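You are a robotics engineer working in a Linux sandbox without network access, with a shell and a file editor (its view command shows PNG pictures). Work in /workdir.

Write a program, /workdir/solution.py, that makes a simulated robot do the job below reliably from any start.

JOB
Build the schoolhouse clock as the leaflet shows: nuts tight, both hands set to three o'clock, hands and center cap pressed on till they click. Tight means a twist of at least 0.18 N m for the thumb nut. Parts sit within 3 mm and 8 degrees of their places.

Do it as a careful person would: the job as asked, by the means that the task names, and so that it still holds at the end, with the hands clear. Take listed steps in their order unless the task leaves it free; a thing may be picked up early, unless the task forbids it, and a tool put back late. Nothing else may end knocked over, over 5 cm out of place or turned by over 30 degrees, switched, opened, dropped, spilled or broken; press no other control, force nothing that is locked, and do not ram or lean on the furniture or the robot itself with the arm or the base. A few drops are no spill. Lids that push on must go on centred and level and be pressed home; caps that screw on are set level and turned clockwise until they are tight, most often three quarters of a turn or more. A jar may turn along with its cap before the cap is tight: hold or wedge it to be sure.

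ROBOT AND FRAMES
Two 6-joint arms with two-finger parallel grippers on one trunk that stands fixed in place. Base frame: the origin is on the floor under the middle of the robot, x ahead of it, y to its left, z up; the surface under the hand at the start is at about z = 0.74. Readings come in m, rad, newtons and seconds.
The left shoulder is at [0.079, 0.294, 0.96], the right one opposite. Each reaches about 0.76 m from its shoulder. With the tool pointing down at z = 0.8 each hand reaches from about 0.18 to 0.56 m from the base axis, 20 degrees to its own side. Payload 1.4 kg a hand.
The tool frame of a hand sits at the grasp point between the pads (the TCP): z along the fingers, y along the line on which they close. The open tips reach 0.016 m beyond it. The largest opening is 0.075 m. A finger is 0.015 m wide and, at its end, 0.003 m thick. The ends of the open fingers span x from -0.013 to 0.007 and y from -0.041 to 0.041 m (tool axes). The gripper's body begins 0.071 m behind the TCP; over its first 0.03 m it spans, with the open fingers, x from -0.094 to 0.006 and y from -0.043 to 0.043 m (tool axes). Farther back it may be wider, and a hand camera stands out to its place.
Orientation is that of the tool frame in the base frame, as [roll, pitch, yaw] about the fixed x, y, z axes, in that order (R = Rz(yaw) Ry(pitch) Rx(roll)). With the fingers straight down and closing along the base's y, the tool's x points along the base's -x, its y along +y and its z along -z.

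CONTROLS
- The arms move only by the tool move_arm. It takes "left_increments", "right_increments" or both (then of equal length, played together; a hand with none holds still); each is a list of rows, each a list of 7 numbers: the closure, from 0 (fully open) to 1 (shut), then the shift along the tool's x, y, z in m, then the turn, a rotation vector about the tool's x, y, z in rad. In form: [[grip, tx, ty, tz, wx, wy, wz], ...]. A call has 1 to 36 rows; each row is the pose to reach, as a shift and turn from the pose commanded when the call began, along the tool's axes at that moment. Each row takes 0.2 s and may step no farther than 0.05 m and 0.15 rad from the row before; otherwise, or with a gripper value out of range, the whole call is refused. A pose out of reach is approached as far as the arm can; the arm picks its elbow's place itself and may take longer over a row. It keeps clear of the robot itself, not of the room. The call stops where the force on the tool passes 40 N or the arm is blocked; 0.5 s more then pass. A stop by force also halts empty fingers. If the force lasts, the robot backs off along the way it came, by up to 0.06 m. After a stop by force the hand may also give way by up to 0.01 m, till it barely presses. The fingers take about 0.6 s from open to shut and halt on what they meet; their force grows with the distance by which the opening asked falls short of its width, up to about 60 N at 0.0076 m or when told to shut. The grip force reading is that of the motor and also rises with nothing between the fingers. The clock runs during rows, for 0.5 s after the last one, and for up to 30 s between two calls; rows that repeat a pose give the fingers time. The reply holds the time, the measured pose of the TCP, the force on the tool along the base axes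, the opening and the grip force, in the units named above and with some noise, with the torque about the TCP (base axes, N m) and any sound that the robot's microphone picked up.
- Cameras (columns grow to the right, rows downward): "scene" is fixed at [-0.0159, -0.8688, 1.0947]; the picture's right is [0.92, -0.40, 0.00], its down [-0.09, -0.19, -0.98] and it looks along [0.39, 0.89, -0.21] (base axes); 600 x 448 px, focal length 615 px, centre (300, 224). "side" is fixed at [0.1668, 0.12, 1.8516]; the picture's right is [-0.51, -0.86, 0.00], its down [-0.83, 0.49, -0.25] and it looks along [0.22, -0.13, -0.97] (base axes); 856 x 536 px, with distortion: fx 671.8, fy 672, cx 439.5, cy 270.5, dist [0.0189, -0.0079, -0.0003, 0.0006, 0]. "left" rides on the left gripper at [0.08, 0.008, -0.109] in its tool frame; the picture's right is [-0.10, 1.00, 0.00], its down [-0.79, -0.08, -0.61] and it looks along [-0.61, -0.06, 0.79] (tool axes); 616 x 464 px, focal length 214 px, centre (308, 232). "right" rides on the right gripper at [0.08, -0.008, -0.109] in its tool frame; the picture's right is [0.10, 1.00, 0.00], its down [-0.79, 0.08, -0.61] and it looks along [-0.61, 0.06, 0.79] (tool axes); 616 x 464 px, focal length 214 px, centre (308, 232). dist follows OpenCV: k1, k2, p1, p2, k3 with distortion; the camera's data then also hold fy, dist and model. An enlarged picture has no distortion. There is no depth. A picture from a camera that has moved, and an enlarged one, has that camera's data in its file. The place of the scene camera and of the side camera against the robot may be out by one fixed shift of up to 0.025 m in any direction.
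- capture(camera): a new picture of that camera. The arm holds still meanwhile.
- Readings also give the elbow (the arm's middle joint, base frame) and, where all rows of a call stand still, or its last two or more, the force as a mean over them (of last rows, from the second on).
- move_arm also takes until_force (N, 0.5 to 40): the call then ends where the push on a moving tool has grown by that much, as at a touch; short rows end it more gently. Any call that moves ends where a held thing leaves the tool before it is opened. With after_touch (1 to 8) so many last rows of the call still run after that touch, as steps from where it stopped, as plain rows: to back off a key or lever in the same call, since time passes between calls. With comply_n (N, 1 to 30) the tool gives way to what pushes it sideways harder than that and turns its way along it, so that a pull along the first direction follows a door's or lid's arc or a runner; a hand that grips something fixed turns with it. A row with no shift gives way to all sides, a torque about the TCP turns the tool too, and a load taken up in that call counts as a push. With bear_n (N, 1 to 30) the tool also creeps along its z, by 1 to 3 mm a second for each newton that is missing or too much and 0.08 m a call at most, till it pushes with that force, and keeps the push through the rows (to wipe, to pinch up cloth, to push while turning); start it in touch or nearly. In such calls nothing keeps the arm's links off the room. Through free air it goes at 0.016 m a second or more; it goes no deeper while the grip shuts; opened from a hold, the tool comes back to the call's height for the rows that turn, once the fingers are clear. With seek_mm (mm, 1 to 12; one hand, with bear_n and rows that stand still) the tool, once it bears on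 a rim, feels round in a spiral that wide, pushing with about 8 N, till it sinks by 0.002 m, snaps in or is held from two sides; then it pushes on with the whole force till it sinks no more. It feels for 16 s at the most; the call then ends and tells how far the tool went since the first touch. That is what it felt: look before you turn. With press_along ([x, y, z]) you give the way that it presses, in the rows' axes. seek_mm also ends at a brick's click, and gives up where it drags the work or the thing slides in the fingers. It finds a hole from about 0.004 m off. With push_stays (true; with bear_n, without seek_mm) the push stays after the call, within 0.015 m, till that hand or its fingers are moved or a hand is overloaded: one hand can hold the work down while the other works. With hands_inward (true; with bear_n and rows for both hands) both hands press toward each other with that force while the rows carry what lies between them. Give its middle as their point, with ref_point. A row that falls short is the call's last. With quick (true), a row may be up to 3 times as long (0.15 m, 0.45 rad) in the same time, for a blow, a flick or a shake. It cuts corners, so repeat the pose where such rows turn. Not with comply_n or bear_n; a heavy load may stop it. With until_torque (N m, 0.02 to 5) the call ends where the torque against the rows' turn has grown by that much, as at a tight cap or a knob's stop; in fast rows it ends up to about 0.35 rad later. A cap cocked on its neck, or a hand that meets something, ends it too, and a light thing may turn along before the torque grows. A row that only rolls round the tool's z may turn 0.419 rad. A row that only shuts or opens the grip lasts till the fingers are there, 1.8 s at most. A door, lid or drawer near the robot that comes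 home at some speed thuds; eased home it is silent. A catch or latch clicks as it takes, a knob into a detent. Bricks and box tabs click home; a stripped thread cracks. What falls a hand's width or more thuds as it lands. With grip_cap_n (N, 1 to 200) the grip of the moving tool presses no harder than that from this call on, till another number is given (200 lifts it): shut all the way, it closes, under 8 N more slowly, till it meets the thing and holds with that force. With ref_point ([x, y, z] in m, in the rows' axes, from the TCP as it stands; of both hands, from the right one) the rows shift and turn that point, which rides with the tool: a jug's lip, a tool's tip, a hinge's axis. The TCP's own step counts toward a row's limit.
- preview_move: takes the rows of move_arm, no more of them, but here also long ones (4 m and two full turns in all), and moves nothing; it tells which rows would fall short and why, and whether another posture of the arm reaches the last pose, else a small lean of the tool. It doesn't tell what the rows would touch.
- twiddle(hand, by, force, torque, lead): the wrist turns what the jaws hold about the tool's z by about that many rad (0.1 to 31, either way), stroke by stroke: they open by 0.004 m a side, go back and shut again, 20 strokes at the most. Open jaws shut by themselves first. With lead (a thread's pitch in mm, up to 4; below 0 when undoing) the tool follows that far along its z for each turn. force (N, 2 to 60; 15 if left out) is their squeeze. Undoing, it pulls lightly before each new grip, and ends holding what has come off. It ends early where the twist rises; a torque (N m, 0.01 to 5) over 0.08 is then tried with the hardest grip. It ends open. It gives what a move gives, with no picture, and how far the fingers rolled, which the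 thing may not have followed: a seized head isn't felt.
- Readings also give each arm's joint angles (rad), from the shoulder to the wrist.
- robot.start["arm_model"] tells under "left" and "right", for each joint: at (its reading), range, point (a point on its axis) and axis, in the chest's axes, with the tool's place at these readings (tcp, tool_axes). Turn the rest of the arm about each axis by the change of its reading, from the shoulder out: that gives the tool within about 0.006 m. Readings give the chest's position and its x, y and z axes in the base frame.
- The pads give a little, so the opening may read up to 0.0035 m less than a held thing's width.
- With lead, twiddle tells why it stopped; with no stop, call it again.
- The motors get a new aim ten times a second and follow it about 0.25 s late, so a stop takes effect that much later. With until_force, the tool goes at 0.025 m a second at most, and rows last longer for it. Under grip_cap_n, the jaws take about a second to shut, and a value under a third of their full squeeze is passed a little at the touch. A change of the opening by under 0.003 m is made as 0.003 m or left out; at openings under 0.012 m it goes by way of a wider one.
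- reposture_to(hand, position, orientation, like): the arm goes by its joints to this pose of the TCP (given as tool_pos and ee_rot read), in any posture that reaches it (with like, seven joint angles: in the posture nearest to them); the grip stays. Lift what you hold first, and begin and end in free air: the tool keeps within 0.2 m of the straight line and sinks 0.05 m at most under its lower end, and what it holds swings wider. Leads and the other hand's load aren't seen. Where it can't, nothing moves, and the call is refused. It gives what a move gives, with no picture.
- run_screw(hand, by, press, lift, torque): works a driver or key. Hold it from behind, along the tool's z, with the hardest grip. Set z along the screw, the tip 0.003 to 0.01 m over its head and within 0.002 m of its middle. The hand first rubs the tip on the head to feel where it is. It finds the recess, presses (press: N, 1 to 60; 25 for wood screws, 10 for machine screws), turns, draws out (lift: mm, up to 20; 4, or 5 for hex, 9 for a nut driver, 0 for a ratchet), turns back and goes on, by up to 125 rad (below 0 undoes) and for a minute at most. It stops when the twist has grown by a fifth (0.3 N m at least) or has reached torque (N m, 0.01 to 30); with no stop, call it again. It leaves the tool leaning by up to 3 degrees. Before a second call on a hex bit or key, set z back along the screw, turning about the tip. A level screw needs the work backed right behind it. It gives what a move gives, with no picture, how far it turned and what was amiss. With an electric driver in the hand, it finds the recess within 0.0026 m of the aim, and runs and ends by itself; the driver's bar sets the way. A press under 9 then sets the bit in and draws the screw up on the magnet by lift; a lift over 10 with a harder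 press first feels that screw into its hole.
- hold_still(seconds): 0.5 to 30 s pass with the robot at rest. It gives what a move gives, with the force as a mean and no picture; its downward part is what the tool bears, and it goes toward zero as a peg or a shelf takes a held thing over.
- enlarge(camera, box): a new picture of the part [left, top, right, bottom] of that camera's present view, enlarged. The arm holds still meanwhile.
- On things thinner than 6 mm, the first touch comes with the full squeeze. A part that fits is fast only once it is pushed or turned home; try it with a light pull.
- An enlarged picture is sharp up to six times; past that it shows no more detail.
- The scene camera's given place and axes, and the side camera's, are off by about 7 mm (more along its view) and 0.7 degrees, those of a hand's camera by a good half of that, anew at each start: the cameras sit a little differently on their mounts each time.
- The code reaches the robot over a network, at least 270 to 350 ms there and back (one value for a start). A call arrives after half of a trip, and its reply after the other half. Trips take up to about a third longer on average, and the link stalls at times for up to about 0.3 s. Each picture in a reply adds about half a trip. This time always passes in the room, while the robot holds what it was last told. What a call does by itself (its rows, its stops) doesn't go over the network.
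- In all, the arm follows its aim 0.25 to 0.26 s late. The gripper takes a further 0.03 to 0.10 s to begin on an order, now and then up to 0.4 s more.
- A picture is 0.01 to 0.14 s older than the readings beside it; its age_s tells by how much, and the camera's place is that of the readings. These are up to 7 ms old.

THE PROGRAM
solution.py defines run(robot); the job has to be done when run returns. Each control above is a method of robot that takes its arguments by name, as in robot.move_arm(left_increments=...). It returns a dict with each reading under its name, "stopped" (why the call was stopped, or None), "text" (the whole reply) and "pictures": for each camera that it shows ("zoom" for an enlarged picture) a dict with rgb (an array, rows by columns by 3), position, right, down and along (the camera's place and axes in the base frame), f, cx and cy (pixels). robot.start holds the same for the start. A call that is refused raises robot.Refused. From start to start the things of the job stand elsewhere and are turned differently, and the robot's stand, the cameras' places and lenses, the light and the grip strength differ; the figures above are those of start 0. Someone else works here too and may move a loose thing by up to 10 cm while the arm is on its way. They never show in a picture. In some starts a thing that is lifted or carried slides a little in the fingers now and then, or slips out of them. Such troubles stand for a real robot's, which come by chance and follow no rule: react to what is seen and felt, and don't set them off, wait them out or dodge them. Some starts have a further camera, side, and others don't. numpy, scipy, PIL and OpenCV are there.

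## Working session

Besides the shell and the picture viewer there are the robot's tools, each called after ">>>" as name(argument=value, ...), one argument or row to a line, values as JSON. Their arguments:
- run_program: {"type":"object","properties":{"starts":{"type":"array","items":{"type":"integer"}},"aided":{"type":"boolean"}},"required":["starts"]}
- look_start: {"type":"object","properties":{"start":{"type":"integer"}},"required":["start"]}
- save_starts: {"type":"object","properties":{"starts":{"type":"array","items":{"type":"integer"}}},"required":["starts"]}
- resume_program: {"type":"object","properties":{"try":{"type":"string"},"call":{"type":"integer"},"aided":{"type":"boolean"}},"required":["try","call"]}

Start 0 reads:
time_s: 0.0
left_tool_pos: [0.3374, 0.2035, 0.9823]
left_ee_rot: [-3.135, 0.0, 3.142]
left_ft_force: [0.3, 0.0, -0.1]
left_wrist_torque: [0.01, -0.02, -0.02]
left_gripper_width: 0.0749
left_grip_force: 0.0
left_joint angles: [0.288, 0.239, 0.0, 1.548, 1.353, 1.564, 0.288]
left_elbow: [0.139, 0.276, 1.2159]
right_tool_pos: [0.2815, -0.4344, 1.0049]
right_ee_rot: [-3.126, 0.0, 3.138]
right_ft_force: [0.4, -0.3, -0.6]
right_wrist_torque: [-0.03, -0.02, 0.01]
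right_gripper_width: 0.0749
right_grip_force: 0.0
right_joint angles: [-0.461, 0.096, 0.0, 1.627, 1.414, 1.585, -0.457]
right_elbow: [0.1001, -0.32, 1.2229]
chest position: [-0.0, 0.0, 0.96]
chest axes: [[1.0, -0.0004, 0.0], [0.0004, 1.0, 0.0], [0.0, 0.0, 1.0]]
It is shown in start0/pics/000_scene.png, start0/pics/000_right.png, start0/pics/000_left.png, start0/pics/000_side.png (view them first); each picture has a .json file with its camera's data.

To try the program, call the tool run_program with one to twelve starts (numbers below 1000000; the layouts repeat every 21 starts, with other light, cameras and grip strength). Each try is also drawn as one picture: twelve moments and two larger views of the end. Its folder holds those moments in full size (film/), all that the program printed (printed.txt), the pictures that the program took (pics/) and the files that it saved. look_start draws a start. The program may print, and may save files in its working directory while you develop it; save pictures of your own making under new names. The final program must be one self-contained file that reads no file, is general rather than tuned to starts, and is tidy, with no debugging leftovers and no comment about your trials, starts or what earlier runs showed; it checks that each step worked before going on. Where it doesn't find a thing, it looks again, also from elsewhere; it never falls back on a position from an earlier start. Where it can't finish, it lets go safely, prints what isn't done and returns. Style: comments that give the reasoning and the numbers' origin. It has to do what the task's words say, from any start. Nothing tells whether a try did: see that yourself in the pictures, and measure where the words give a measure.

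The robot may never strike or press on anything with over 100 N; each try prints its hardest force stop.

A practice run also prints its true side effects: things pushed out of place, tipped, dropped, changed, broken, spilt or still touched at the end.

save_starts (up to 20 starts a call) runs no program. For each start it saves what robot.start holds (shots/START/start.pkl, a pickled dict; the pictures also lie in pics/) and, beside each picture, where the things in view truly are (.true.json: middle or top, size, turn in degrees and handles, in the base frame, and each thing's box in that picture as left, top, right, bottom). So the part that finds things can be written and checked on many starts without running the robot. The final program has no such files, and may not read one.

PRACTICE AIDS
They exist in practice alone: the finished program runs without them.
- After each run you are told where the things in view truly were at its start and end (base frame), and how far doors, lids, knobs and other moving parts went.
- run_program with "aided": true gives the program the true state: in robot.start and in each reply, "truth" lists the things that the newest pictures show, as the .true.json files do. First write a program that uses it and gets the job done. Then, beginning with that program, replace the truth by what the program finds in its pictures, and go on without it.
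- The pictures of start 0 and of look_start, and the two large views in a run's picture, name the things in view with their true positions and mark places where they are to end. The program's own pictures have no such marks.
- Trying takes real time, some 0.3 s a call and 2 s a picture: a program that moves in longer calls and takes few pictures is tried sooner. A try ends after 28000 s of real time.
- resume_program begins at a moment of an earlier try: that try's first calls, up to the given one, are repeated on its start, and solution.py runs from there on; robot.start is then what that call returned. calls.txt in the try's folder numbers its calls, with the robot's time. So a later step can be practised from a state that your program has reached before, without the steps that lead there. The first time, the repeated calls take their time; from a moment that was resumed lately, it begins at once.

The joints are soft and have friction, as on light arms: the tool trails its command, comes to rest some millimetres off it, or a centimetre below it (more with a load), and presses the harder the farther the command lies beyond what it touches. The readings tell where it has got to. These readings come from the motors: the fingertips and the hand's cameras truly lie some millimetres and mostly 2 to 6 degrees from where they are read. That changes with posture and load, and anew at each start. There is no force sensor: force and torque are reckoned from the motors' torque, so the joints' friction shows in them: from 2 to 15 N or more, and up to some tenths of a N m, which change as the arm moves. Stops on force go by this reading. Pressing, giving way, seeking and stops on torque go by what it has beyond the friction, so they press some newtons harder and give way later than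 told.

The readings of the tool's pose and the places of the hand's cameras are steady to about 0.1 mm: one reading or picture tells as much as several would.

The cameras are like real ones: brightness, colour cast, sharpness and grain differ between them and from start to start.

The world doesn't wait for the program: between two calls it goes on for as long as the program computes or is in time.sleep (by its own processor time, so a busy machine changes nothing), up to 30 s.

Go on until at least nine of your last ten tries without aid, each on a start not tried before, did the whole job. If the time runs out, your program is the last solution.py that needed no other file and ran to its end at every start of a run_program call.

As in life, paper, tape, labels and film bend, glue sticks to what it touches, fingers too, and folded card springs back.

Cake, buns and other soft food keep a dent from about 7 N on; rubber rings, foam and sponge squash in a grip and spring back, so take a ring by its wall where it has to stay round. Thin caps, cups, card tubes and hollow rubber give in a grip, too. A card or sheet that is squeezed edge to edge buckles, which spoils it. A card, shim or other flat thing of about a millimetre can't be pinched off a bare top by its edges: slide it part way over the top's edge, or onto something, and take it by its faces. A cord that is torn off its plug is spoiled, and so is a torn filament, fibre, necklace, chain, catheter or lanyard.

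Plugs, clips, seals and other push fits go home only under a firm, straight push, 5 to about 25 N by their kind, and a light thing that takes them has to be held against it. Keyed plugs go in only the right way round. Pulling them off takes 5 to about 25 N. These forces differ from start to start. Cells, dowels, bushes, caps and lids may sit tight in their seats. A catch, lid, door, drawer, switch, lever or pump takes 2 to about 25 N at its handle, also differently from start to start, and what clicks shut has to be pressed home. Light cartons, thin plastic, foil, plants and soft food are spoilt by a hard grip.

```bash
cd /workdir; ls -laR . | head -50; cat start0/pics/*.json; nproc; free -g
```

```text
.:
total 16
drwxr-xr-x  4 agent agent 4096 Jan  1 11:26 .
drwxr-xr-x 22 root  root  4096 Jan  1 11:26 ..
drwxr-xr-x  2 agent agent 4096 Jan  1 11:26 pics
drwxr-xr-x  3 agent agent 4096 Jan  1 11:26 start0

./pics:
total 8
drwxr-xr-x 2 agent agent 4096 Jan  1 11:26 .
drwxr-xr-x 4 agent agent 4096 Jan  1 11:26 ..

./start0:
total 12
drwxr-xr-x 3 agent agent 4096 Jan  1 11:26 .
drwxr-xr-x 4 agent agent 4096 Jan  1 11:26 ..
drwxr-xr-x 2 agent agent 4096 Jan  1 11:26 pics

./start0/pics:
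total 1868
drwxr-xr-x 2 agent agent   4096 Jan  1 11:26 .
drwxr-xr-x 3 agent agent   4096 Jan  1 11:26 ..
-rw-r--r-- 1 agent agent    199 Jan  1  1970 000_left.json
-rw-r--r-- 1 agent agent 356248 Jan  1  1970 000_left.png
-rw-r--r-- 1 agent agent    200 Jan  1  1970 000_right.json
-rw-r--r-- 1 agent agent 448043 Jan  1  1970 000_right.png
-rw-r--r-- 1 agent agent    198 Jan  1  1970 000_scene.json
-rw-r--r-- 1 agent agent 398618 Jan  1  1970 000_scene.png
-rw-r--r-- 1 agent agent    275 Jan  1  1970 000_side.json
-rw-r--r-- 1 agent agent 678785 Jan  1  1970 000_side.png
{"position": [0.257, 0.2126, 1.0927], "right": [0.0958, 0.9954, -0.0077], "down": [0.7853, -0.0708, 0.6151], "along": [0.6117, -0.0649, -0.7884], "f": 213.9, "cx": 308.0, "cy": 232.0, "age_s": 0.054}{"position": [0.2025, -0.4407, 1.1141], "right": [-0.0952, 0.9953, -0.0164], "down": [0.7865, 0.0853, 0.6117], "along": [0.6102, 0.0453, -0.7909], "f": 213.9, "cx": 308.0, "cy": 232.0, "age_s": 0.053}{"position": [-0.0159, -0.8688, 1.0947], "right": [0.915, -0.4034, 0.0], "down": [-0.0857, -0.1944, -0.9772], "along": [0.3942, 0.8941, -0.2125], "f": 615.4, "cx": 300.0, "cy": 224.0, "age_s": 0.07}{"position": [0.1668, 0.12, 1.8516], "right": [-0.5099, -0.8602, 0.0], "down": [-0.8322, 0.4933, -0.2533], "along": [0.2179, -0.1292, -0.9674], "f": 671.8, "cx": 439.5, "cy": 270.5, "fy": 672.0, "dist": [0.0189, -0.0079, -0.0003, 0.0006, 0], "model": "radial", "age_s": 0.05}2
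               total        used        free      shared  buff/cache   available
Mem:               3           0           3           0           0           3
Swap:              0           0           0
```

View /workdir/start0/pics/000_scene.png

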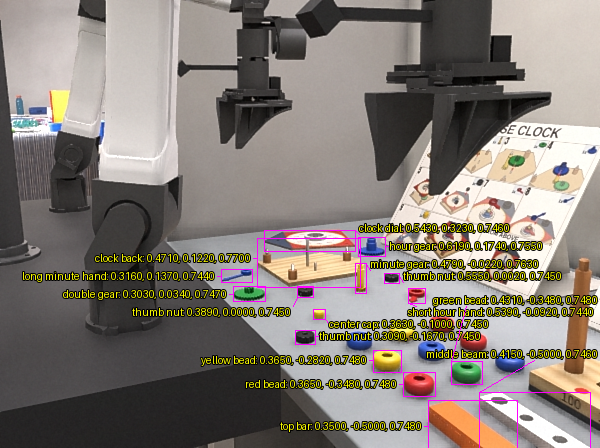

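View /workdir/start0/pics/000_side.png

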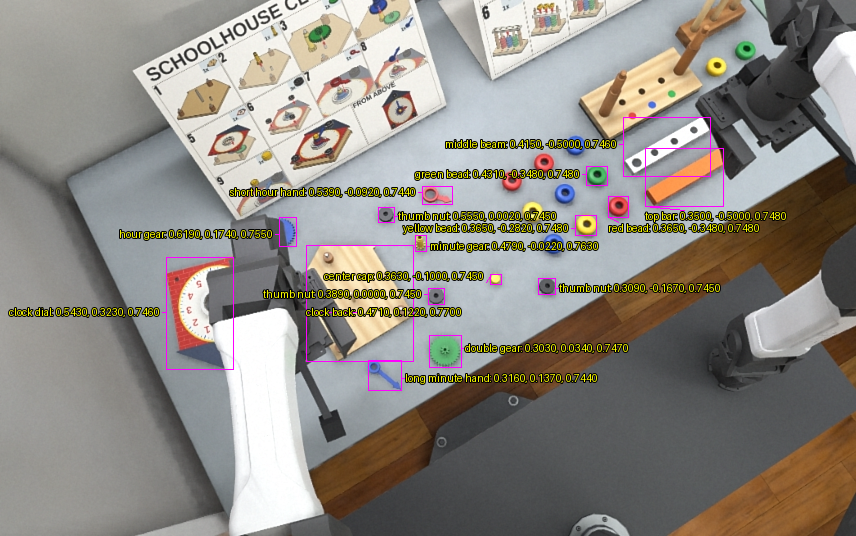

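View /workdir/start0/pics/000_left.png

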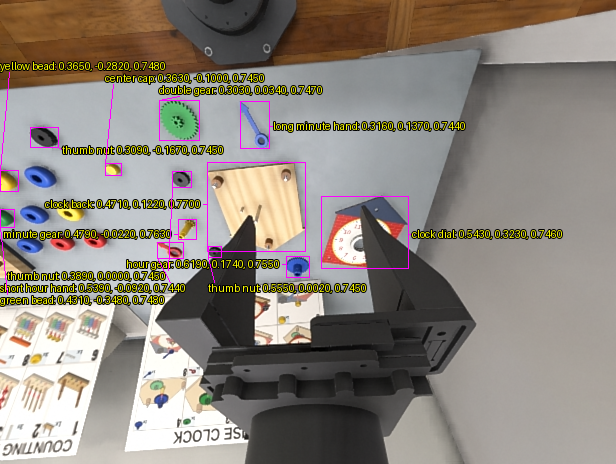

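View /workdir/start0/pics/000_right.png

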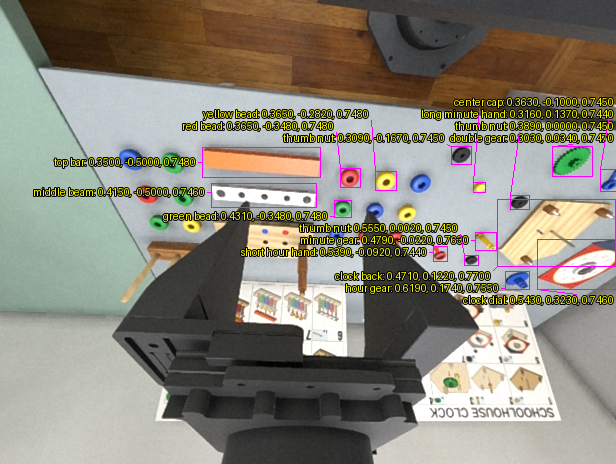

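>>> save_starts(
  starts=[0,1,2,3,4,5,6,7,8,9,10,11,12,13,14,15,16,17,18,19],
)

```text
shots/0: start.pkl, pics/000_scene.true.json, pics/000_right.true.json, pics/000_left.true.json, pics/000_side.true.json
shots/1: start.pkl, pics/000_scene.true.json, pics/000_right.true.json, pics/000_left.true.json, pics/000_side.true.json
shots/2: start.pkl, pics/000_scene.true.json, pics/000_right.true.json, pics/000_left.true.json, pics/000_side.true.json
shots/3: start.pkl, pics/000_scene.true.json, pics/000_right.true.json, pics/000_left.true.json, pics/000_side.true.json
shots/4: start.pkl, pics/000_scene.true.json, pics/000_right.true.json, pics/000_left.true.json, pics/000_side.true.json
shots/5: start.pkl, pics/000_scene.true.json, pics/000_right.true.json, pics/000_left.true.json, pics/000_side.true.json
shots/6: start.pkl, pics/000_scene.true.json, pics/000_right.true.json, pics/000_left.true.json, pics/000_side.true.json
shots/7: start.pkl, pics/000_scene.true.json, pics/000_right.true.json, pics/000_left.true.json, pics/000_side.true.json
shots/8: start.pkl, pics/000_scene.true.json, pics/000_right.true.json, pics/000_left.true.json, pics/000_side.true.json
shots/9: start.pkl, pics/000_scene.true.json, pics/000_right.true.json, pics/000_left.true.json, pics/000_side.true.json
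shots/10: start.pkl, pics/000_scene.true.json, pics/000_right.true.json, pics/000_left.true.json, pics/000_side.true.json
shots/11: start.pkl, pics/000_scene.true.json, pics/000_right.true.json, pics/000_left.true.json, pics/000_side.true.json
shots/12: start.pkl, pics/000_scene.true.json, pics/000_right.true.json, pics/000_left.true.json, pics/000_side.true.json
shots/13: start.pkl, pics/000_scene.true.json, pics/000_right.true.json, pics/000_left.true.json, pics/000_side.true.json
shots/14: start.pkl, pics/000_scene.true.json, pics/000_right.true.json, pics/000_left.true.json, pics/000_side.true.json
shots/15: start.pkl, pics/000_scene.true.json, pics/000_right.true.json, pics/000_left.true.json, pics/000_side.true.json
shots/16: start.pkl, pics/000_scene.true.json, pics/000_right.true.json, pics/000_left.true.json, pics/000_side.true.json
shots/17: start.pkl, pics/000_scene.true.json, pics/000_right.true.json, pics/000_left.true.json, pics/000_side.true.json
shots/18: start.pkl, pics/000_scene.true.json, pics/000_right.true.json, pics/000_left.true.json, pics/000_side.true.json
shots/19: start.pkl, pics/000_scene.true.json, pics/000_right.true.json, pics/000_left.true.json, pics/000_side.true.json
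```

>>> save_starts(
  starts=[20],
)

```text
shots/20: start.pkl, pics/000_scene.true.json, pics/000_right.true.json, pics/000_left.true.json, pics/000_side.true.json
```

```bash
cd /workdir; ls shots/0 shots/0/pics; cat shots/0/pics/000_side.true.json; echo; python3 -c "
import pickle
s=pickle.load(open('shots/0/start.pkl','rb'))
for k,v in s.items():
    if k=='pictures':
        for c,p in v.items(): print(c,{a:(b if a!='rgb' else b.shape) for a,b in p.items()})
    else: print(k,repr(v))
"; python3 --version; pip list 2>/dev/null
```

```text
shots/0:
pics
start.pkl

shots/0/pics:
000_left.json
000_left.png
000_left.true.json
000_right.json
000_right.png
000_right.true.json
000_scene.json
000_scene.png
000_scene.true.json
000_side.json
000_side.png
000_side.true.json
{"time_s": 0.0, "things": [{"name": "clock back", "centre": [0.471, 0.122, 0.77], "size": [0.16, 0.186, 0.061], "yaw": -89.0, "tilt": 0, "foot_top_z": [0.74, 0.801], "box": [306, 245, 413, 361]}, {"name": "minute gear", "centre": [0.479, -0.022, 0.763], "size": [0.019, 0.018, 0.046], "yaw": 158.0, "tilt": 0, "foot_top_z": [0.74, 0.786], "box": [415, 235, 426, 251]}, {"name": "double gear", "centre": [0.303, 0.034, 0.747], "size": [0.051, 0.051, 0.015], "yaw": 21.0, "tilt": 0, "foot_top_z": [0.74, 0.755], "box": [429, 335, 461, 367]}, {"name": "hour gear", "centre": [0.619, 0.174, 0.755], "size": [0.054, 0.054, 0.03], "yaw": -10.0, "tilt": 0, "foot_top_z": [0.74, 0.77], "box": [279, 217, 296, 246]}, {"name": "clock dial", "centre": [0.543, 0.323, 0.746], "size": [0.16, 0.184, 0.012], "yaw": 75.0, "tilt": 0, "foot_top_z": [0.74, 0.752], "box": [166, 257, 233, 369]}, {"name": "thumb nut", "centre": [0.309, -0.167, 0.745], "size": [0.026, 0.026, 0.01], "yaw": 38.0, "tilt": 0, "foot_top_z": [0.74, 0.75],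 "box": [538, 278, 555, 294]}, {"name": "thumb nut", "centre": [0.389, 0.0, 0.745], "size": [0.026, 0.026, 0.01], "yaw": -154.0, "tilt": 0, "foot_top_z": [0.74, 0.75], "box": [428, 288, 444, 304]}, {"name": "thumb nut", "centre": [0.555, 0.002, 0.745], "size": [0.026, 0.026, 0.01], "yaw": -5.0, "tilt": 0, "foot_top_z": [0.74, 0.75], "box": [378, 207, 394, 222]}, {"name": "short hour hand", "centre": [0.539, -0.092, 0.744], "size": [0.052, 0.027, 0.008], "yaw": -137.0, "tilt": 0, "foot_top_z": [0.74, 0.748], "box": [422, 186, 452, 204]}, {"name": "long minute hand", "centre": [0.316, 0.137, 0.744], "size": [0.02, 0.067, 0.008], "yaw": 111.0, "tilt": 0, "foot_top_z": [0.74, 0.748], "box": [368, 360, 401, 390]}, {"name": "center cap", "centre": [0.363, -0.1, 0.745], "size": [0.017, 0.017, 0.011], "yaw": 81.0, "tilt": 0, "foot_top_z": [0.74, 0.751], "box": [490, 274, 501, 284]}, {"name": "top bar", "centre": [0.35, -0.5, 0.748], "size": [0.19, 0.028, 0.017], "yaw": -90.0, "tilt": 0, "foot_top_z": [0.74, 0.757], "box": [645, 148, 723, 206]}, {"name": "red bead", "centre": [0.365, -0.348, 0.748], "size": [0.034, 0.034, 0.016], "yaw": -90.0, "tilt": 0, "foot_top_z": [0.74, 0.756], "box": [608, 196, 628, 217]}, {"name": "middle beam", "centre": [0.415, -0.5, 0.746], "size": [0.19, 0.028, 0.012], "yaw": -90.0, "tilt": 0, "foot_top_z": [0.74, 0.752], "box": [623, 117, 710, 176]}, {"name": "green bead", "centre": [0.431, -0.348, 0.748], "size": [0.034, 0.034, 0.016], "yaw": -90.0, "tilt": 0, "foot_top_z": [0.74, 0.756], "box": [586, 166, 607, 185]}, {"name": "yellow bead", "centre": [0.365, -0.282, 0.748], "size": [0.034, 0.034, 0.016], "yaw": -90.0, "tilt": 0, "foot_top_z": [0.74, 0.756], "box": [575, 215, 596, 235]}]}
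stopped None
text 'time_s: 0.0\nleft_tool_pos: [0.3374, 0.2035, 0.9823]\nleft_ee_rot: [-3.135, 0.0, 3.142]\nleft_ft_force: [0.3, 0.0, -0.1]\nleft_wrist_torque: [0.01, -0.02, -0.02]\nleft_gripper_width: 0.0749\nleft_grip_force: 0.0\nleft_joint angles: [0.288, 0.239, 0.0, 1.548, 1.353, 1.564, 0.288]\nleft_elbow: [0.139, 0.276, 1.2159]\nright_tool_pos: [0.2815, -0.4344, 1.0049]\nright_ee_rot: [-3.126, 0.0, 3.138]\nright_ft_force: [0.4, -0.3, -0.6]\nright_wrist_torque: [-0.03, -0.02, 0.01]\nright_gripper_width: 0.0749\nright_grip_force: 0.0\nright_joint angles: [-0.461, 0.096, 0.0, 1.627, 1.414, 1.585, -0.457]\nright_elbow: [0.1001, -0.32, 1.2229]\nchest position: [-0.0, 0.0, 0.96]\nchest axes: [[1.0, -0.0004, 0.0], [0.0004, 1.0, 0.0], [0.0, 0.0, 1.0]]'
time_s 0.0
left_tool_pos [0.3374, 0.2035, 0.9823]
left_ee_rot [-3.135, 0.0, 3.142]
left_ft_force [0.3, 0.0, -0.1]
left_wrist_torque [0.01, -0.02, -0.02]
left_gripper_width 0.0749
left_grip_force 0.0
left_joint angles [0.288, 0.239, 0.0, 1.548, 1.353, 1.564, 0.288]
left_elbow [0.139, 0.276, 1.2159]
right_tool_pos [0.2815, -0.4344, 1.0049]
right_ee_rot [-3.126, 0.0, 3.138]
right_ft_force [0.4, -0.3, -0.6]
right_wrist_torque [-0.03, -0.02, 0.01]
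right_gripper_width 0.0749
right_grip_force 0.0
right_joint angles [-0.461, 0.096, 0.0, 1.627, 1.414, 1.585, -0.457]
right_elbow [0.1001, -0.32, 1.2229]
chest position [-0.0, 0.0, 0.96]
chest axes [[1.0, -0.0004, 0.0], [0.0004, 1.0, 0.0], [0.0, 0.0, 1.0]]
scene {'position': array([-0.0159, -0.8688,  1.0947]), 'right': array([ 0.915 , -0.4034,  0.    ]), 'down': array([-0.0857, -0.1944, -0.9772]), 'along': array([ 0.3942,  0.8941, -0.2125]), 'f': 615.4, 'cx': 300.0, 'cy': 224.0, 'age_s': 0.07, 'rgb': (448, 600, 3)}
right {'position': array([ 0.2025, -0.4407,  1.1141]), 'right': array([-0.0952,  0.9953, -0.0164]), 'down': array([0.7865, 0.0853, 0.6117]), 'along': array([ 0.6102,  0.0453, -0.7909]), 'f': 213.9, 'cx': 308.0, 'cy': 232.0, 'age_s': 0.053, 'rgb': (464, 616, 3)}
left {'position': array([0.257 , 0.2126, 1.0927]), 'right': array([ 0.0958,  0.9954, -0.0077]), 'down': array([ 0.7853, -0.0708,  0.6151]), 'along': array([ 0.6117, -0.0649, -0.7884]), 'f': 213.9, 'cx': 308.0, 'cy': 232.0, 'age_s': 0.054, 'rgb': (464, 616, 3)}
side {'position': array([0.1668, 0.12  , 1.8516]), 'right': array([-0.5099, -0.8602,  0.    ]), 'down': array([-0.8322,  0.4933, -0.2533]), 'along': array([ 0.2179, -0.1292, -0.9674]), 'f': 671.8, 'cx': 439.5, 'cy': 270.5, 'fy': 672.0, 'dist': array([ 0.0189, -0.0079, -0.0003,  0.0006,  0.    ]), 'model': 'radial', 'age_s': 0.05, 'rgb': (536, 856, 3)}
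arm_model {'left': {'at': [0.2885, 0.23911, 0.0, 1.54758, 1.35228, 1.56451, 0.28833], 'range': [[-2.58309, 3.01942], [-1.53589, 2.05949], [0.0, 0.0], [0.03491, 3.05433], [-1.53589, 1.53589], [0.03491, 3.10669], [-2.05949, 2.05949]], 'point': [[0.06, 0.3, -0.0409], [0.0792, 0.2943, 0.0], [0.0792, 0.2943, 0.0], [0.1391, 0.2765, 0.2565], [0.3809, 0.2048, 0.2626], [0.4189, 0.1935, 0.1887], [0.3811, 0.2045, 0.1533]], 'axis': [[0.0, 0.0, -1.0], [0.2844, 0.9587, 0.0], [0.0, 0.0, 0.0], [0.2844, 0.9587, 0.0], [0.2844, 0.9587, 0.0], [0.9587, -0.2844, 0.0026], [-0.0007, 0.0068, 1.0]], 'slides': [False, False, False, False, False, False, False], 'tcp': [0.3372, 0.2036, 0.0223], 'tool_axes': [[-1.0, 0.0001, -0.0007], [0.0001, 1.0, -0.0068], [0.0007, -0.0068, -1.0]]}, 'right': {'at': [-0.46112, 0.09529, 0.0, 1.62717, 1.41319, 1.58458, -0.45728], 'range': [[-2.58309, 3.01942], [-1.53589, 2.05949], [0.0, 0.0], [0.03491, 3.05433], [-1.53589, 1.53589], [0.03491, 3.10669], [-2.05949, 2.05949]], 'point': [[0.06, -0.3, -0.0409], [0.0779, -0.3089, 0.0], [0.0779, -0.3089, 0.0], [0.1004, -0.3201, 0.2628], [0.3254, -0.4318, 0.2851], [0.3612, -0.4496, 0.2113], [0.3258, -0.4326, 0.1758]], 'axis': [[0.0, 0.0, 1.0], [0.4449, 0.8956, 0.0], [0.0, 0.0, 0.0], [0.4449, 0.8956, 0.0], [0.4449, 0.8956, 0.0], [-0.8956, 0.4449, -0.006], [-0.0008, -0.015, -0.9999]], 'slides': [False, False, False, False, False, False, False], 'tcp': [0.2817, -0.4344, 0.0448], 'tool_axes': [[-1.0, 0.0038, 0.0007], [0.0038, 0.9999, -0.015], [-0.0008, -0.015, -0.9999]]}}
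Python 3.13.15
```

```bash
cd /workdir; python3 - <<'E'
import json,glob,pickle
import numpy as np
for s in range(21):
    th={}
    L=[]
    for c in ['side','scene','left','right']:
        try: t=json.load(open(f'shots/{s}/pics/000_{c}.true.json'))
        except Exception as e: continue
        for x in t['things']:
            k=(x['name'],tuple(x['centre']))
            th[k]=x
    st=pickle.load(open(f'shots/{s}/start.pkl','rb'))
    print('---',s,list(st['pictures']),st['left_tool_pos'],st['right_tool_pos'],st['chest position'])
    print('   '+'; '.join(f"{k[0]} {k[1][0]:.2f},{k[1][1]:.2f},{x['foot_top_z'][0]} y{x['yaw']:.0f}" for k,x in sorted(th.items())))
E
python3 -c "
import numpy, scipy, cv2, PIL; print(numpy.__version__, scipy.__version__, cv2.__version__, PIL.__version__)
import importlib
for m in ['matplotlib','sklearn','skimage','torch','numba']:
    try: importlib.import_module(m); print(m,'ok')
    except Exception as e: print(m,'no')
"; which gcc g++
```

```text
--- 0 ['scene', 'right', 'left', 'side'] [0.3374, 0.2035, 0.9823] [0.2815, -0.4344, 1.0049] [-0.0, 0.0, 0.96]
   center cap 0.36,-0.10,0.74 y81; clock back 0.47,0.12,0.74 y-89; clock dial 0.54,0.32,0.74 y75; double gear 0.30,0.03,0.74 y21; green bead 0.43,-0.35,0.74 y-90; hour gear 0.62,0.17,0.74 y-10; long minute hand 0.32,0.14,0.74 y111; middle beam 0.41,-0.50,0.74 y-90; minute gear 0.48,-0.02,0.74 y158; red bead 0.36,-0.35,0.74 y-90; short hour hand 0.54,-0.09,0.74 y-137; thumb nut 0.31,-0.17,0.74 y38; thumb nut 0.39,0.00,0.74 y-154; thumb nut 0.56,0.00,0.74 y-5; top bar 0.35,-0.50,0.74 y-90; yellow bead 0.36,-0.28,0.74 y-90
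--- 1 ['scene', 'right', 'left', 'side'] [0.3023, 0.2525, 1.0092] [0.2899, -0.4148, 0.9544] [0.0, -0.0001, 0.96]
   center cap 0.42,0.05,0.74 y-152; clock back 0.59,0.07,0.74 y-93; clock dial 0.51,0.33,0.74 y0; double gear 0.65,0.29,0.74 y170; green bead 0.48,-0.35,0.74 y-90; hour gear 0.59,-0.14,0.74 y84; long minute hand 0.38,0.25,0.74 y132; middle beam 0.47,-0.50,0.74 y-90; minute gear 0.35,0.15,0.74 y-99; red bead 0.41,-0.35,0.74 y-90; short hour hand 0.37,0.07,0.74 y-65; thumb nut 0.38,-0.15,0.74 y-90; thumb nut 0.43,0.16,0.74 y-145; thumb nut 0.51,-0.10,0.74 y68; top bar 0.40,-0.50,0.74 y-90; yellow bead 0.41,-0.28,0.74 y-90
--- 2 ['scene', 'right', 'left', 'side'] [0.3276, 0.2231, 0.9564] [0.2869, -0.4272, 1.0007] [0.0001, -0.0001, 0.9599]
   center cap 0.59,-0.09,0.74 y102; clock back 0.52,0.16,0.74 y-82; clock dial 0.56,0.40,0.74 y-38; double gear 0.67,0.09,0.74 y84; green bead 0.48,-0.30,0.74 y-90; hour gear 0.58,0.01,0.74 y66; long minute hand 0.38,0.30,0.74 y119; middle beam 0.47,-0.45,0.74 y-90; minute gear 0.38,0.10,0.74 y44; red bead 0.41,-0.30,0.74 y-90; short hour hand 0.33,0.09,0.74 y-95; thumb nut 0.43,0.01,0.74 y-144; thumb nut 0.44,-0.05,0.74 y-121; thumb nut 0.65,-0.17,0.74 y-154; top bar 0.40,-0.45,0.74 y-90; yellow bead 0.41,-0.23,0.74 y-90
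--- 3 ['scene', 'right', 'left', 'side'] [0.3422, 0.2017, 0.9589] [0.2869, -0.4271, 0.9822] [0.0001, -0.0001, 0.9599]
   center cap 0.58,0.21,0.74 y62; clock back 0.45,0.13,0.74 y0; clock dial 0.59,0.34,0.74 y-98; double gear 0.56,-0.03,0.74 y71; green bead 0.48,-0.35,0.74 y-90; hour gear 0.54,-0.13,0.74 y-82; long minute hand 0.38,0.34,0.74 y-29; middle beam 0.47,-0.50,0.74 y-90; minute gear 0.61,0.04,0.74 y-128; red bead 0.41,-0.35,0.74 y-90; short hour hand 0.67,-0.12,0.74 y-131; thumb nut 0.43,-0.10,0.74 y120; thumb nut 0.45,-0.03,0.74 y-159; thumb nut 0.58,0.11,0.74 y-43; top bar 0.40,-0.50,0.74 y-90; yellow bead 0.41,-0.28,0.74 y-90
--- 4 ['scene', 'right', 'left', 'side'] [0.2928, 0.1606, 1.0042] [0.3158, -0.1047, 0.9611] [-0.0001, 0.0001, 0.9599]
   blue bead 0.41,-0.22,0.74 y-90; blue bead 0.48,-0.28,0.74 y-90; center cap 0.60,0.08,0.74 y-136; clock back 0.42,0.14,0.74 y92; clock dial 0.56,0.33,0.74 y-88; double gear 0.52,-0.06,0.74 y160; hour gear 0.63,0.16,0.74 y-81; long minute hand 0.39,0.38,0.74 y-37; minute gear 0.52,0.01,0.74 y-160; red bead 0.55,-0.22,0.74 y-90; short hour hand 0.33,-0.18,0.74 y157; thumb nut 0.33,-0.00,0.74 y10; thumb nut 0.38,-0.10,0.74 y9; thumb nut 0.39,0.01,0.74 y97; yellow bead 0.41,-0.28,0.74 y-90; yellow bead 0.48,-0.22,0.74 y-90
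--- 5 ['scene', 'right', 'left', 'side'] [0.2982, 0.402, 0.9812] [0.3153, -0.2389, 0.9569] [-0.0, 0.0001, 0.9599]
   blue bead 0.18,-0.36,0.74 y-135; blue bead 0.18,-0.27,0.74 y-135; center cap 0.37,-0.32,0.74 y28; clock back 0.50,-0.11,0.74 y-135; clock dial 0.66,0.01,0.74 y137; double gear 0.43,-0.24,0.74 y24; hour gear 0.42,0.05,0.74 y48; long minute hand 0.49,0.11,0.74 y-122; minute gear 0.34,-0.04,0.74 y151; red bead 0.22,-0.41,0.74 y-135; red bead 0.27,-0.36,0.74 y-135; short hour hand 0.28,-0.09,0.74 y15; thumb nut 0.41,-0.02,0.74 y130; thumb nut 0.45,-0.37,0.74 y106; thumb nut 0.54,-0.25,0.74 y-157; yellow bead 0.22,-0.32,0.74 y-135
--- 6 ['scene', 'right', 'left', 'side'] [0.2952, 0.1535, 1.0198] [0.3068, -0.3001, 1.0198] [-0.0001, -0.0001, 0.96]
   blue bead 0.36,-0.32,0.74 y-90; blue bead 0.43,-0.38,0.74 y-90; center cap 0.62,-0.05,0.74 y-170; clock back 0.48,0.02,0.74 y-90; clock dial 0.54,0.22,0.74 y174; double gear 0.56,-0.15,0.74 y-42; hour gear 0.57,-0.25,0.74 y-105; long minute hand 0.40,0.17,0.74 y27; minute gear 0.47,-0.24,0.74 y10; red bead 0.36,-0.45,0.74 y-90; short hour hand 0.34,-0.00,0.74 y-159; thumb nut 0.35,-0.08,0.74 y47; thumb nut 0.41,-0.20,0.74 y-10; thumb nut 0.47,-0.14,0.74 y85; yellow bead 0.36,-0.38,0.74 y-90; yellow bead 0.43,-0.32,0.74 y-90
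--- 7 ['scene', 'right', 'left', 'side'] [0.291, 0.4232, 0.9555] [0.2894, -0.1662, 0.9963] [0.0, -0.0, 0.96]
   blue bead 0.25,-0.29,0.74 y-135; blue bead 0.25,-0.20,0.74 y-135; center cap 0.46,0.09,0.74 y29; clock back 0.56,-0.08,0.74 y34; clock dial 0.72,0.08,0.74 y-140; double gear 0.50,-0.40,0.74 y-150; hour gear 0.53,-0.26,0.74 y-154; long minute hand 0.58,0.16,0.74 y-170; minute gear 0.39,0.04,0.74 y28; red bead 0.34,-0.29,0.74 y-135; short hour hand 0.42,-0.21,0.74 y46; thumb nut 0.32,-0.08,0.74 y-169; thumb nut 0.36,-0.15,0.74 y107; thumb nut 0.47,-0.17,0.74 y-65; yellow bead 0.20,-0.24,0.74 y-135; yellow bead 0.29,-0.24,0.74 y-135
--- 8 ['scene', 'right', 'left', 'side'] [0.3408, 0.2869, 0.9563] [0.302, -0.4012, 0.9865] [-0.0001, 0.0001, 0.9598]
   center cap 0.39,-0.05,0.74 y-133; clock back 0.47,0.12,0.74 y-94; clock dial 0.52,0.35,0.74 y49; double gear 0.62,0.17,0.74 y69; green bead 0.43,-0.35,0.74 y-90; hour gear 0.60,-0.15,0.74 y-177; long minute hand 0.34,0.39,0.74 y52; middle beam 0.41,-0.50,0.74 y-90; minute gear 0.46,-0.12,0.74 y2; red bead 0.36,-0.35,0.74 y-90; short hour hand 0.34,0.30,0.74 y-53; thumb nut 0.30,-0.14,0.74 y-146; thumb nut 0.33,0.09,0.74 y-74; thumb nut 0.48,-0.05,0.74 y-46; top bar 0.35,-0.50,0.74 y-90; yellow bead 0.36,-0.28,0.74 y-90
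--- 9 ['scene', 'right', 'left', 'side'] [0.3429, 0.1951, 0.9578] [0.2861, -0.4291, 0.9753] [-0.0, -0.0, 0.96]
   center cap 0.65,-0.16,0.74 y45; clock back 0.35,0.12,0.74 y86; clock dial 0.50,0.34,0.74 y-74; double gear 0.58,0.10,0.74 y78; green bead 0.38,-0.35,0.74 y-90; hour gear 0.38,-0.12,0.74 y-176; long minute hand 0.30,0.37,0.74 y114; middle beam 0.36,-0.50,0.74 y-90; minute gear 0.47,-0.01,0.74 y-121; red bead 0.32,-0.35,0.74 y-90; short hour hand 0.39,-0.03,0.74 y90; thumb nut 0.30,-0.07,0.74 y179; thumb nut 0.48,-0.09,0.74 y-38; thumb nut 0.51,0.07,0.74 y-1; top bar 0.30,-0.50,0.74 y-90; yellow bead 0.32,-0.28,0.74 y-90
--- 10 ['scene', 'right', 'left', 'side'] [0.3511, 0.1841, 0.9577] [0.3191, -0.1026, 0.9576] [-0.0, -0.0, 0.9601]
   blue bead 0.36,-0.22,0.74 y-90; blue bead 0.43,-0.28,0.74 y-90; center cap 0.29,-0.20,0.74 y-6; clock back 0.40,0.11,0.74 y98; clock dial 0.54,0.33,0.74 y1; double gear 0.55,-0.05,0.74 y-68; hour gear 0.56,0.12,0.74 y-109; long minute hand 0.35,0.31,0.74 y-108; minute gear 0.61,-0.08,0.74 y126; red bead 0.50,-0.22,0.74 y-90; short hour hand 0.57,-0.19,0.74 y-104; thumb nut 0.31,-0.03,0.74 y43; thumb nut 0.34,-0.10,0.74 y-78; thumb nut 0.37,-0.04,0.74 y-17; yellow bead 0.36,-0.28,0.74 y-90; yellow bead 0.43,-0.22,0.74 y-90
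--- 11 ['scene', 'right', 'left', 'side'] [0.3424, 0.1933, 0.9567] [0.3218, -0.085, 0.9568] [-0.0001, -0.0001, 0.9602]
   blue bead 0.36,-0.22,0.74 y-90; blue bead 0.43,-0.28,0.74 y-90; center cap 0.33,-0.01,0.74 y-68; clock back 0.48,0.13,0.74 y-89; clock dial 0.46,0.31,0.74 y-93; double gear 0.32,0.07,0.74 y-120; hour gear 0.52,-0.12,0.74 y3; long minute hand 0.30,0.25,0.74 y-79; minute gear 0.63,0.15,0.74 y-14; red bead 0.50,-0.22,0.74 y-90; short hour hand 0.63,-0.14,0.74 y-30; thumb nut 0.33,0.19,0.74 y-60; thumb nut 0.35,0.14,0.74 y110; thumb nut 0.58,-0.03,0.74 y37; yellow bead 0.36,-0.28,0.74 y-90; yellow bead 0.43,-0.22,0.74 y-90
--- 12 ['scene', 'right', 'left', 'side'] [0.2571, 0.0878, 1.0206] [0.3038, -0.1382, 0.9574] [0.0, 0.0, 0.9599]
   blue bead 0.32,-0.27,0.74 y-90; blue bead 0.38,-0.33,0.74 y-90; center cap 0.51,-0.27,0.74 y36; clock back 0.46,0.07,0.74 y85; clock dial 0.40,0.31,0.74 y20; double gear 0.26,0.01,0.74 y131; hour gear 0.53,-0.18,0.74 y-43; long minute hand 0.24,0.33,0.74 y4; minute gear 0.31,0.11,0.74 y84; red bead 0.45,-0.27,0.74 y-90; short hour hand 0.28,-0.20,0.74 y65; thumb nut 0.34,-0.08,0.74 y39; thumb nut 0.38,-0.19,0.74 y69; thumb nut 0.56,-0.07,0.74 y64; yellow bead 0.32,-0.33,0.74 y-90; yellow bead 0.38,-0.27,0.74 y-90
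--- 13 ['scene', 'right', 'left', 'side'] [0.3398, 0.1995, 0.9575] [0.3159, -0.103, 0.9815] [0.0001, -0.0, 0.96]
   blue bead 0.41,-0.17,0.74 y-90; blue bead 0.48,-0.23,0.74 y-90; center cap 0.38,-0.02,0.74 y-121; clock back 0.59,0.17,0.74 y-176; clock dial 0.56,0.41,0.74 y-31; double gear 0.39,-0.08,0.74 y13; hour gear 0.56,-0.01,0.74 y-177; long minute hand 0.36,0.34,0.74 y-58; minute gear 0.47,0.14,0.74 y10; red bead 0.41,-0.30,0.74 y-90; short hour hand 0.48,0.03,0.74 y161; thumb nut 0.36,0.05,0.74 y135; thumb nut 0.39,0.12,0.74 y-116; thumb nut 0.52,-0.12,0.74 y-99; yellow bead 0.41,-0.23,0.74 y-90; yellow bead 0.48,-0.17,0.74 y-90
--- 14 ['scene', 'right', 'left', 'side'] [0.3774, 0.1811, 0.9572] [0.3461, -0.1875, 0.9562] [0.0001, 0.0, 0.96]
   blue bead 0.36,-0.27,0.74 y-90; blue bead 0.43,-0.33,0.74 y-90; center cap 0.58,-0.20,0.74 y-7; clock back 0.48,0.06,0.74 y-89; clock dial 0.51,0.24,0.74 y-92; double gear 0.34,0.06,0.74 y-150; hour gear 0.32,-0.14,0.74 y89; long minute hand 0.34,0.22,0.74 y93; minute gear 0.28,0.19,0.74 y178; red bead 0.50,-0.27,0.74 y-90; short hour hand 0.56,-0.12,0.74 y-34; thumb nut 0.41,-0.10,0.74 y136; thumb nut 0.49,-0.10,0.74 y49; thumb nut 0.60,-0.06,0.74 y0; yellow bead 0.36,-0.33,0.74 y-90; yellow bead 0.43,-0.27,0.74 y-90
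--- 15 ['scene', 'right', 'left', 'side'] [0.2547, 0.0948, 0.9579] [0.3005, -0.1433, 1.001] [-0.0002, -0.0002, 0.96]
   blue bead 0.41,-0.32,0.74 y-90; blue bead 0.48,-0.38,0.74 y-90; center cap 0.44,-0.24,0.74 y84; clock back 0.48,0.03,0.74 y-7; clock dial 0.43,0.24,0.74 y96; double gear 0.63,0.06,0.74 y83; hour gear 0.60,-0.13,0.74 y-23; long minute hand 0.33,-0.06,0.74 y156; minute gear 0.51,-0.11,0.74 y-145; red bead 0.55,-0.32,0.74 y-90; short hour hand 0.50,-0.19,0.74 y48; thumb nut 0.34,0.02,0.74 y116; thumb nut 0.42,-0.13,0.74 y26; thumb nut 0.66,-0.18,0.74 y94; yellow bead 0.41,-0.38,0.74 y-90; yellow bead 0.48,-0.32,0.74 y-90
--- 16 ['scene', 'right', 'left', 'side'] [0.2947, 0.1568, 0.983] [0.2782, -0.4407, 0.9551] [-0.0002, 0.0001, 0.96]
   center cap 0.56,-0.06,0.74 y-80; clock back 0.56,0.07,0.74 y-91; clock dial 0.55,0.27,0.74 y177; double gear 0.41,-0.12,0.74 y-123; green bead 0.48,-0.40,0.74 y-90; hour gear 0.61,-0.16,0.74 y116; long minute hand 0.41,0.07,0.74 y-146; middle beam 0.47,-0.55,0.74 y-90; minute gear 0.48,-0.07,0.74 y78; red bead 0.41,-0.40,0.74 y-90; short hour hand 0.36,0.19,0.74 y-177; thumb nut 0.34,0.01,0.74 y113; thumb nut 0.37,-0.19,0.74 y171; thumb nut 0.63,-0.05,0.74 y150; top bar 0.40,-0.55,0.74 y-90; yellow bead 0.41,-0.33,0.74 y-90
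--- 17 ['scene', 'right', 'left', 'side'] [0.2947, 0.1544, 1.0212] [0.2685, -0.4524, 1.0018] [-0.0002, 0.0, 0.9602]
   center cap 0.48,-0.16,0.74 y143; clock back 0.56,0.09,0.74 y-90; clock dial 0.57,0.29,0.74 y6; double gear 0.51,-0.07,0.74 y-64; green bead 0.53,-0.35,0.74 y-90; hour gear 0.70,-0.08,0.74 y-3; long minute hand 0.42,0.37,0.74 y-121; middle beam 0.52,-0.50,0.74 y-90; minute gear 0.45,-0.12,0.74 y-179; red bead 0.47,-0.35,0.74 y-90; short hour hand 0.41,0.11,0.74 y1; thumb nut 0.39,-0.03,0.74 y66; thumb nut 0.68,-0.16,0.74 y-139; thumb nut 0.73,0.00,0.74 y-130; top bar 0.45,-0.50,0.74 y-90; yellow bead 0.47,-0.28,0.74 y-90
--- 18 ['scene', 'right', 'left', 'side'] [0.2968, 0.1515, 0.9976] [0.3796, -0.1991, 0.9556] [0.0, -0.0, 0.9599]
   blue bead 0.41,-0.32,0.74 y-90; blue bead 0.48,-0.38,0.74 y-90; center cap 0.40,0.11,0.74 y-164; clock back 0.53,0.02,0.74 y-90; clock dial 0.55,0.23,0.74 y100; double gear 0.58,-0.19,0.74 y-169; hour gear 0.49,-0.15,0.74 y152; long minute hand 0.35,-0.01,0.74 y-19; minute gear 0.71,-0.24,0.74 y126; red bead 0.55,-0.32,0.74 y-90; short hour hand 0.66,0.02,0.74 y91; thumb nut 0.38,-0.26,0.74 y-12; thumb nut 0.41,0.05,0.74 y99; thumb nut 0.50,-0.27,0.74 y-114; yellow bead 0.41,-0.38,0.74 y-90; yellow bead 0.48,-0.32,0.74 y-90
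--- 19 ['scene', 'right', 'left', 'side'] [0.3153, 0.2388, 0.9563] [0.286, -0.4299, 0.9543] [-0.0002, 0.0001, 0.9599]
   center cap 0.36,0.10,0.74 y-92; clock back 0.55,0.13,0.74 y-104; clock dial 0.59,0.34,0.74 y-79; double gear 0.66,-0.09,0.74 y-86; green bead 0.48,-0.35,0.74 y-90; hour gear 0.71,-0.22,0.74 y47; long minute hand 0.41,0.28,0.74 y102; middle beam 0.47,-0.50,0.74 y-90; minute gear 0.54,-0.07,0.74 y169; red bead 0.41,-0.35,0.74 y-90; short hour hand 0.47,-0.04,0.74 y-72; thumb nut 0.35,0.16,0.74 y21; thumb nut 0.37,0.01,0.74 y-123; thumb nut 0.42,-0.08,0.74 y-164; top bar 0.40,-0.50,0.74 y-90; yellow bead 0.41,-0.28,0.74 y-90
--- 20 ['scene', 'right', 'left', 'side'] [0.3069, 0.1286, 0.9908] [0.307, -0.1284, 0.9567] [-0.0, 0.0001, 0.9599]
   blue bead 0.36,-0.22,0.74 y-90; blue bead 0.43,-0.28,0.74 y-90; center cap 0.56,-0.00,0.74 y-158; clock back 0.44,0.13,0.74 y-98; clock dial 0.50,0.33,0.74 y-96; double gear 0.62,-0.26,0.74 y-163; hour gear 0.30,-0.02,0.74 y-166; long minute hand 0.31,0.35,0.74 y137; minute gear 0.27,0.14,0.74 y65; red bead 0.50,-0.22,0.74 y-90; short hour hand 0.42,-0.12,0.74 y92; thumb nut 0.28,-0.11,0.74 y-160; thumb nut 0.28,0.19,0.74 y-51; thumb nut 0.49,-0.03,0.74 y86; yellow bead 0.36,-0.28,0.74 y-90; yellow bead 0.43,-0.22,0.74 y-90
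2.3.5 1.16.1 4.12.0 12.3.0
matplotlib no
sklearn no
skimage no
torch no
numba nowhich: no gcc in (/usr/local/sbin:/usr/local/bin:/usr/sbin:/usr/bin:/sbin:/bin)
which: no g++ in (/usr/local/sbin:/usr/local/bin:/usr/sbin:/usr/bin:/sbin:/bin)
```

```bash
cd /workdir; mkdir -p dev tmp; python3 - <<'E'
import pickle, numpy as np, cv2
ims=[]
for s in range(21):
    st=pickle.load(open(f'shots/{s}/start.pkl','rb'))
    im=st['pictures']['side']['rgb'].copy()
    im=cv2.resize(im,(640,400))
    cv2.putText(im,str(s),(10,30),0,1,(255,0,0),2)
    ims.append(im)
for k in range(0,21,9):
    sub=ims[k:k+9]
    while len(sub)<9: sub.append(np.zeros_like(ims[0]))
    cv2.imwrite(f'tmp/sides{k}.png',np.vstack([np.hstack(sub[i:i+3]) for i in (0,3,6)])[:,:,::-1])
E
```

```text
(no output)
```

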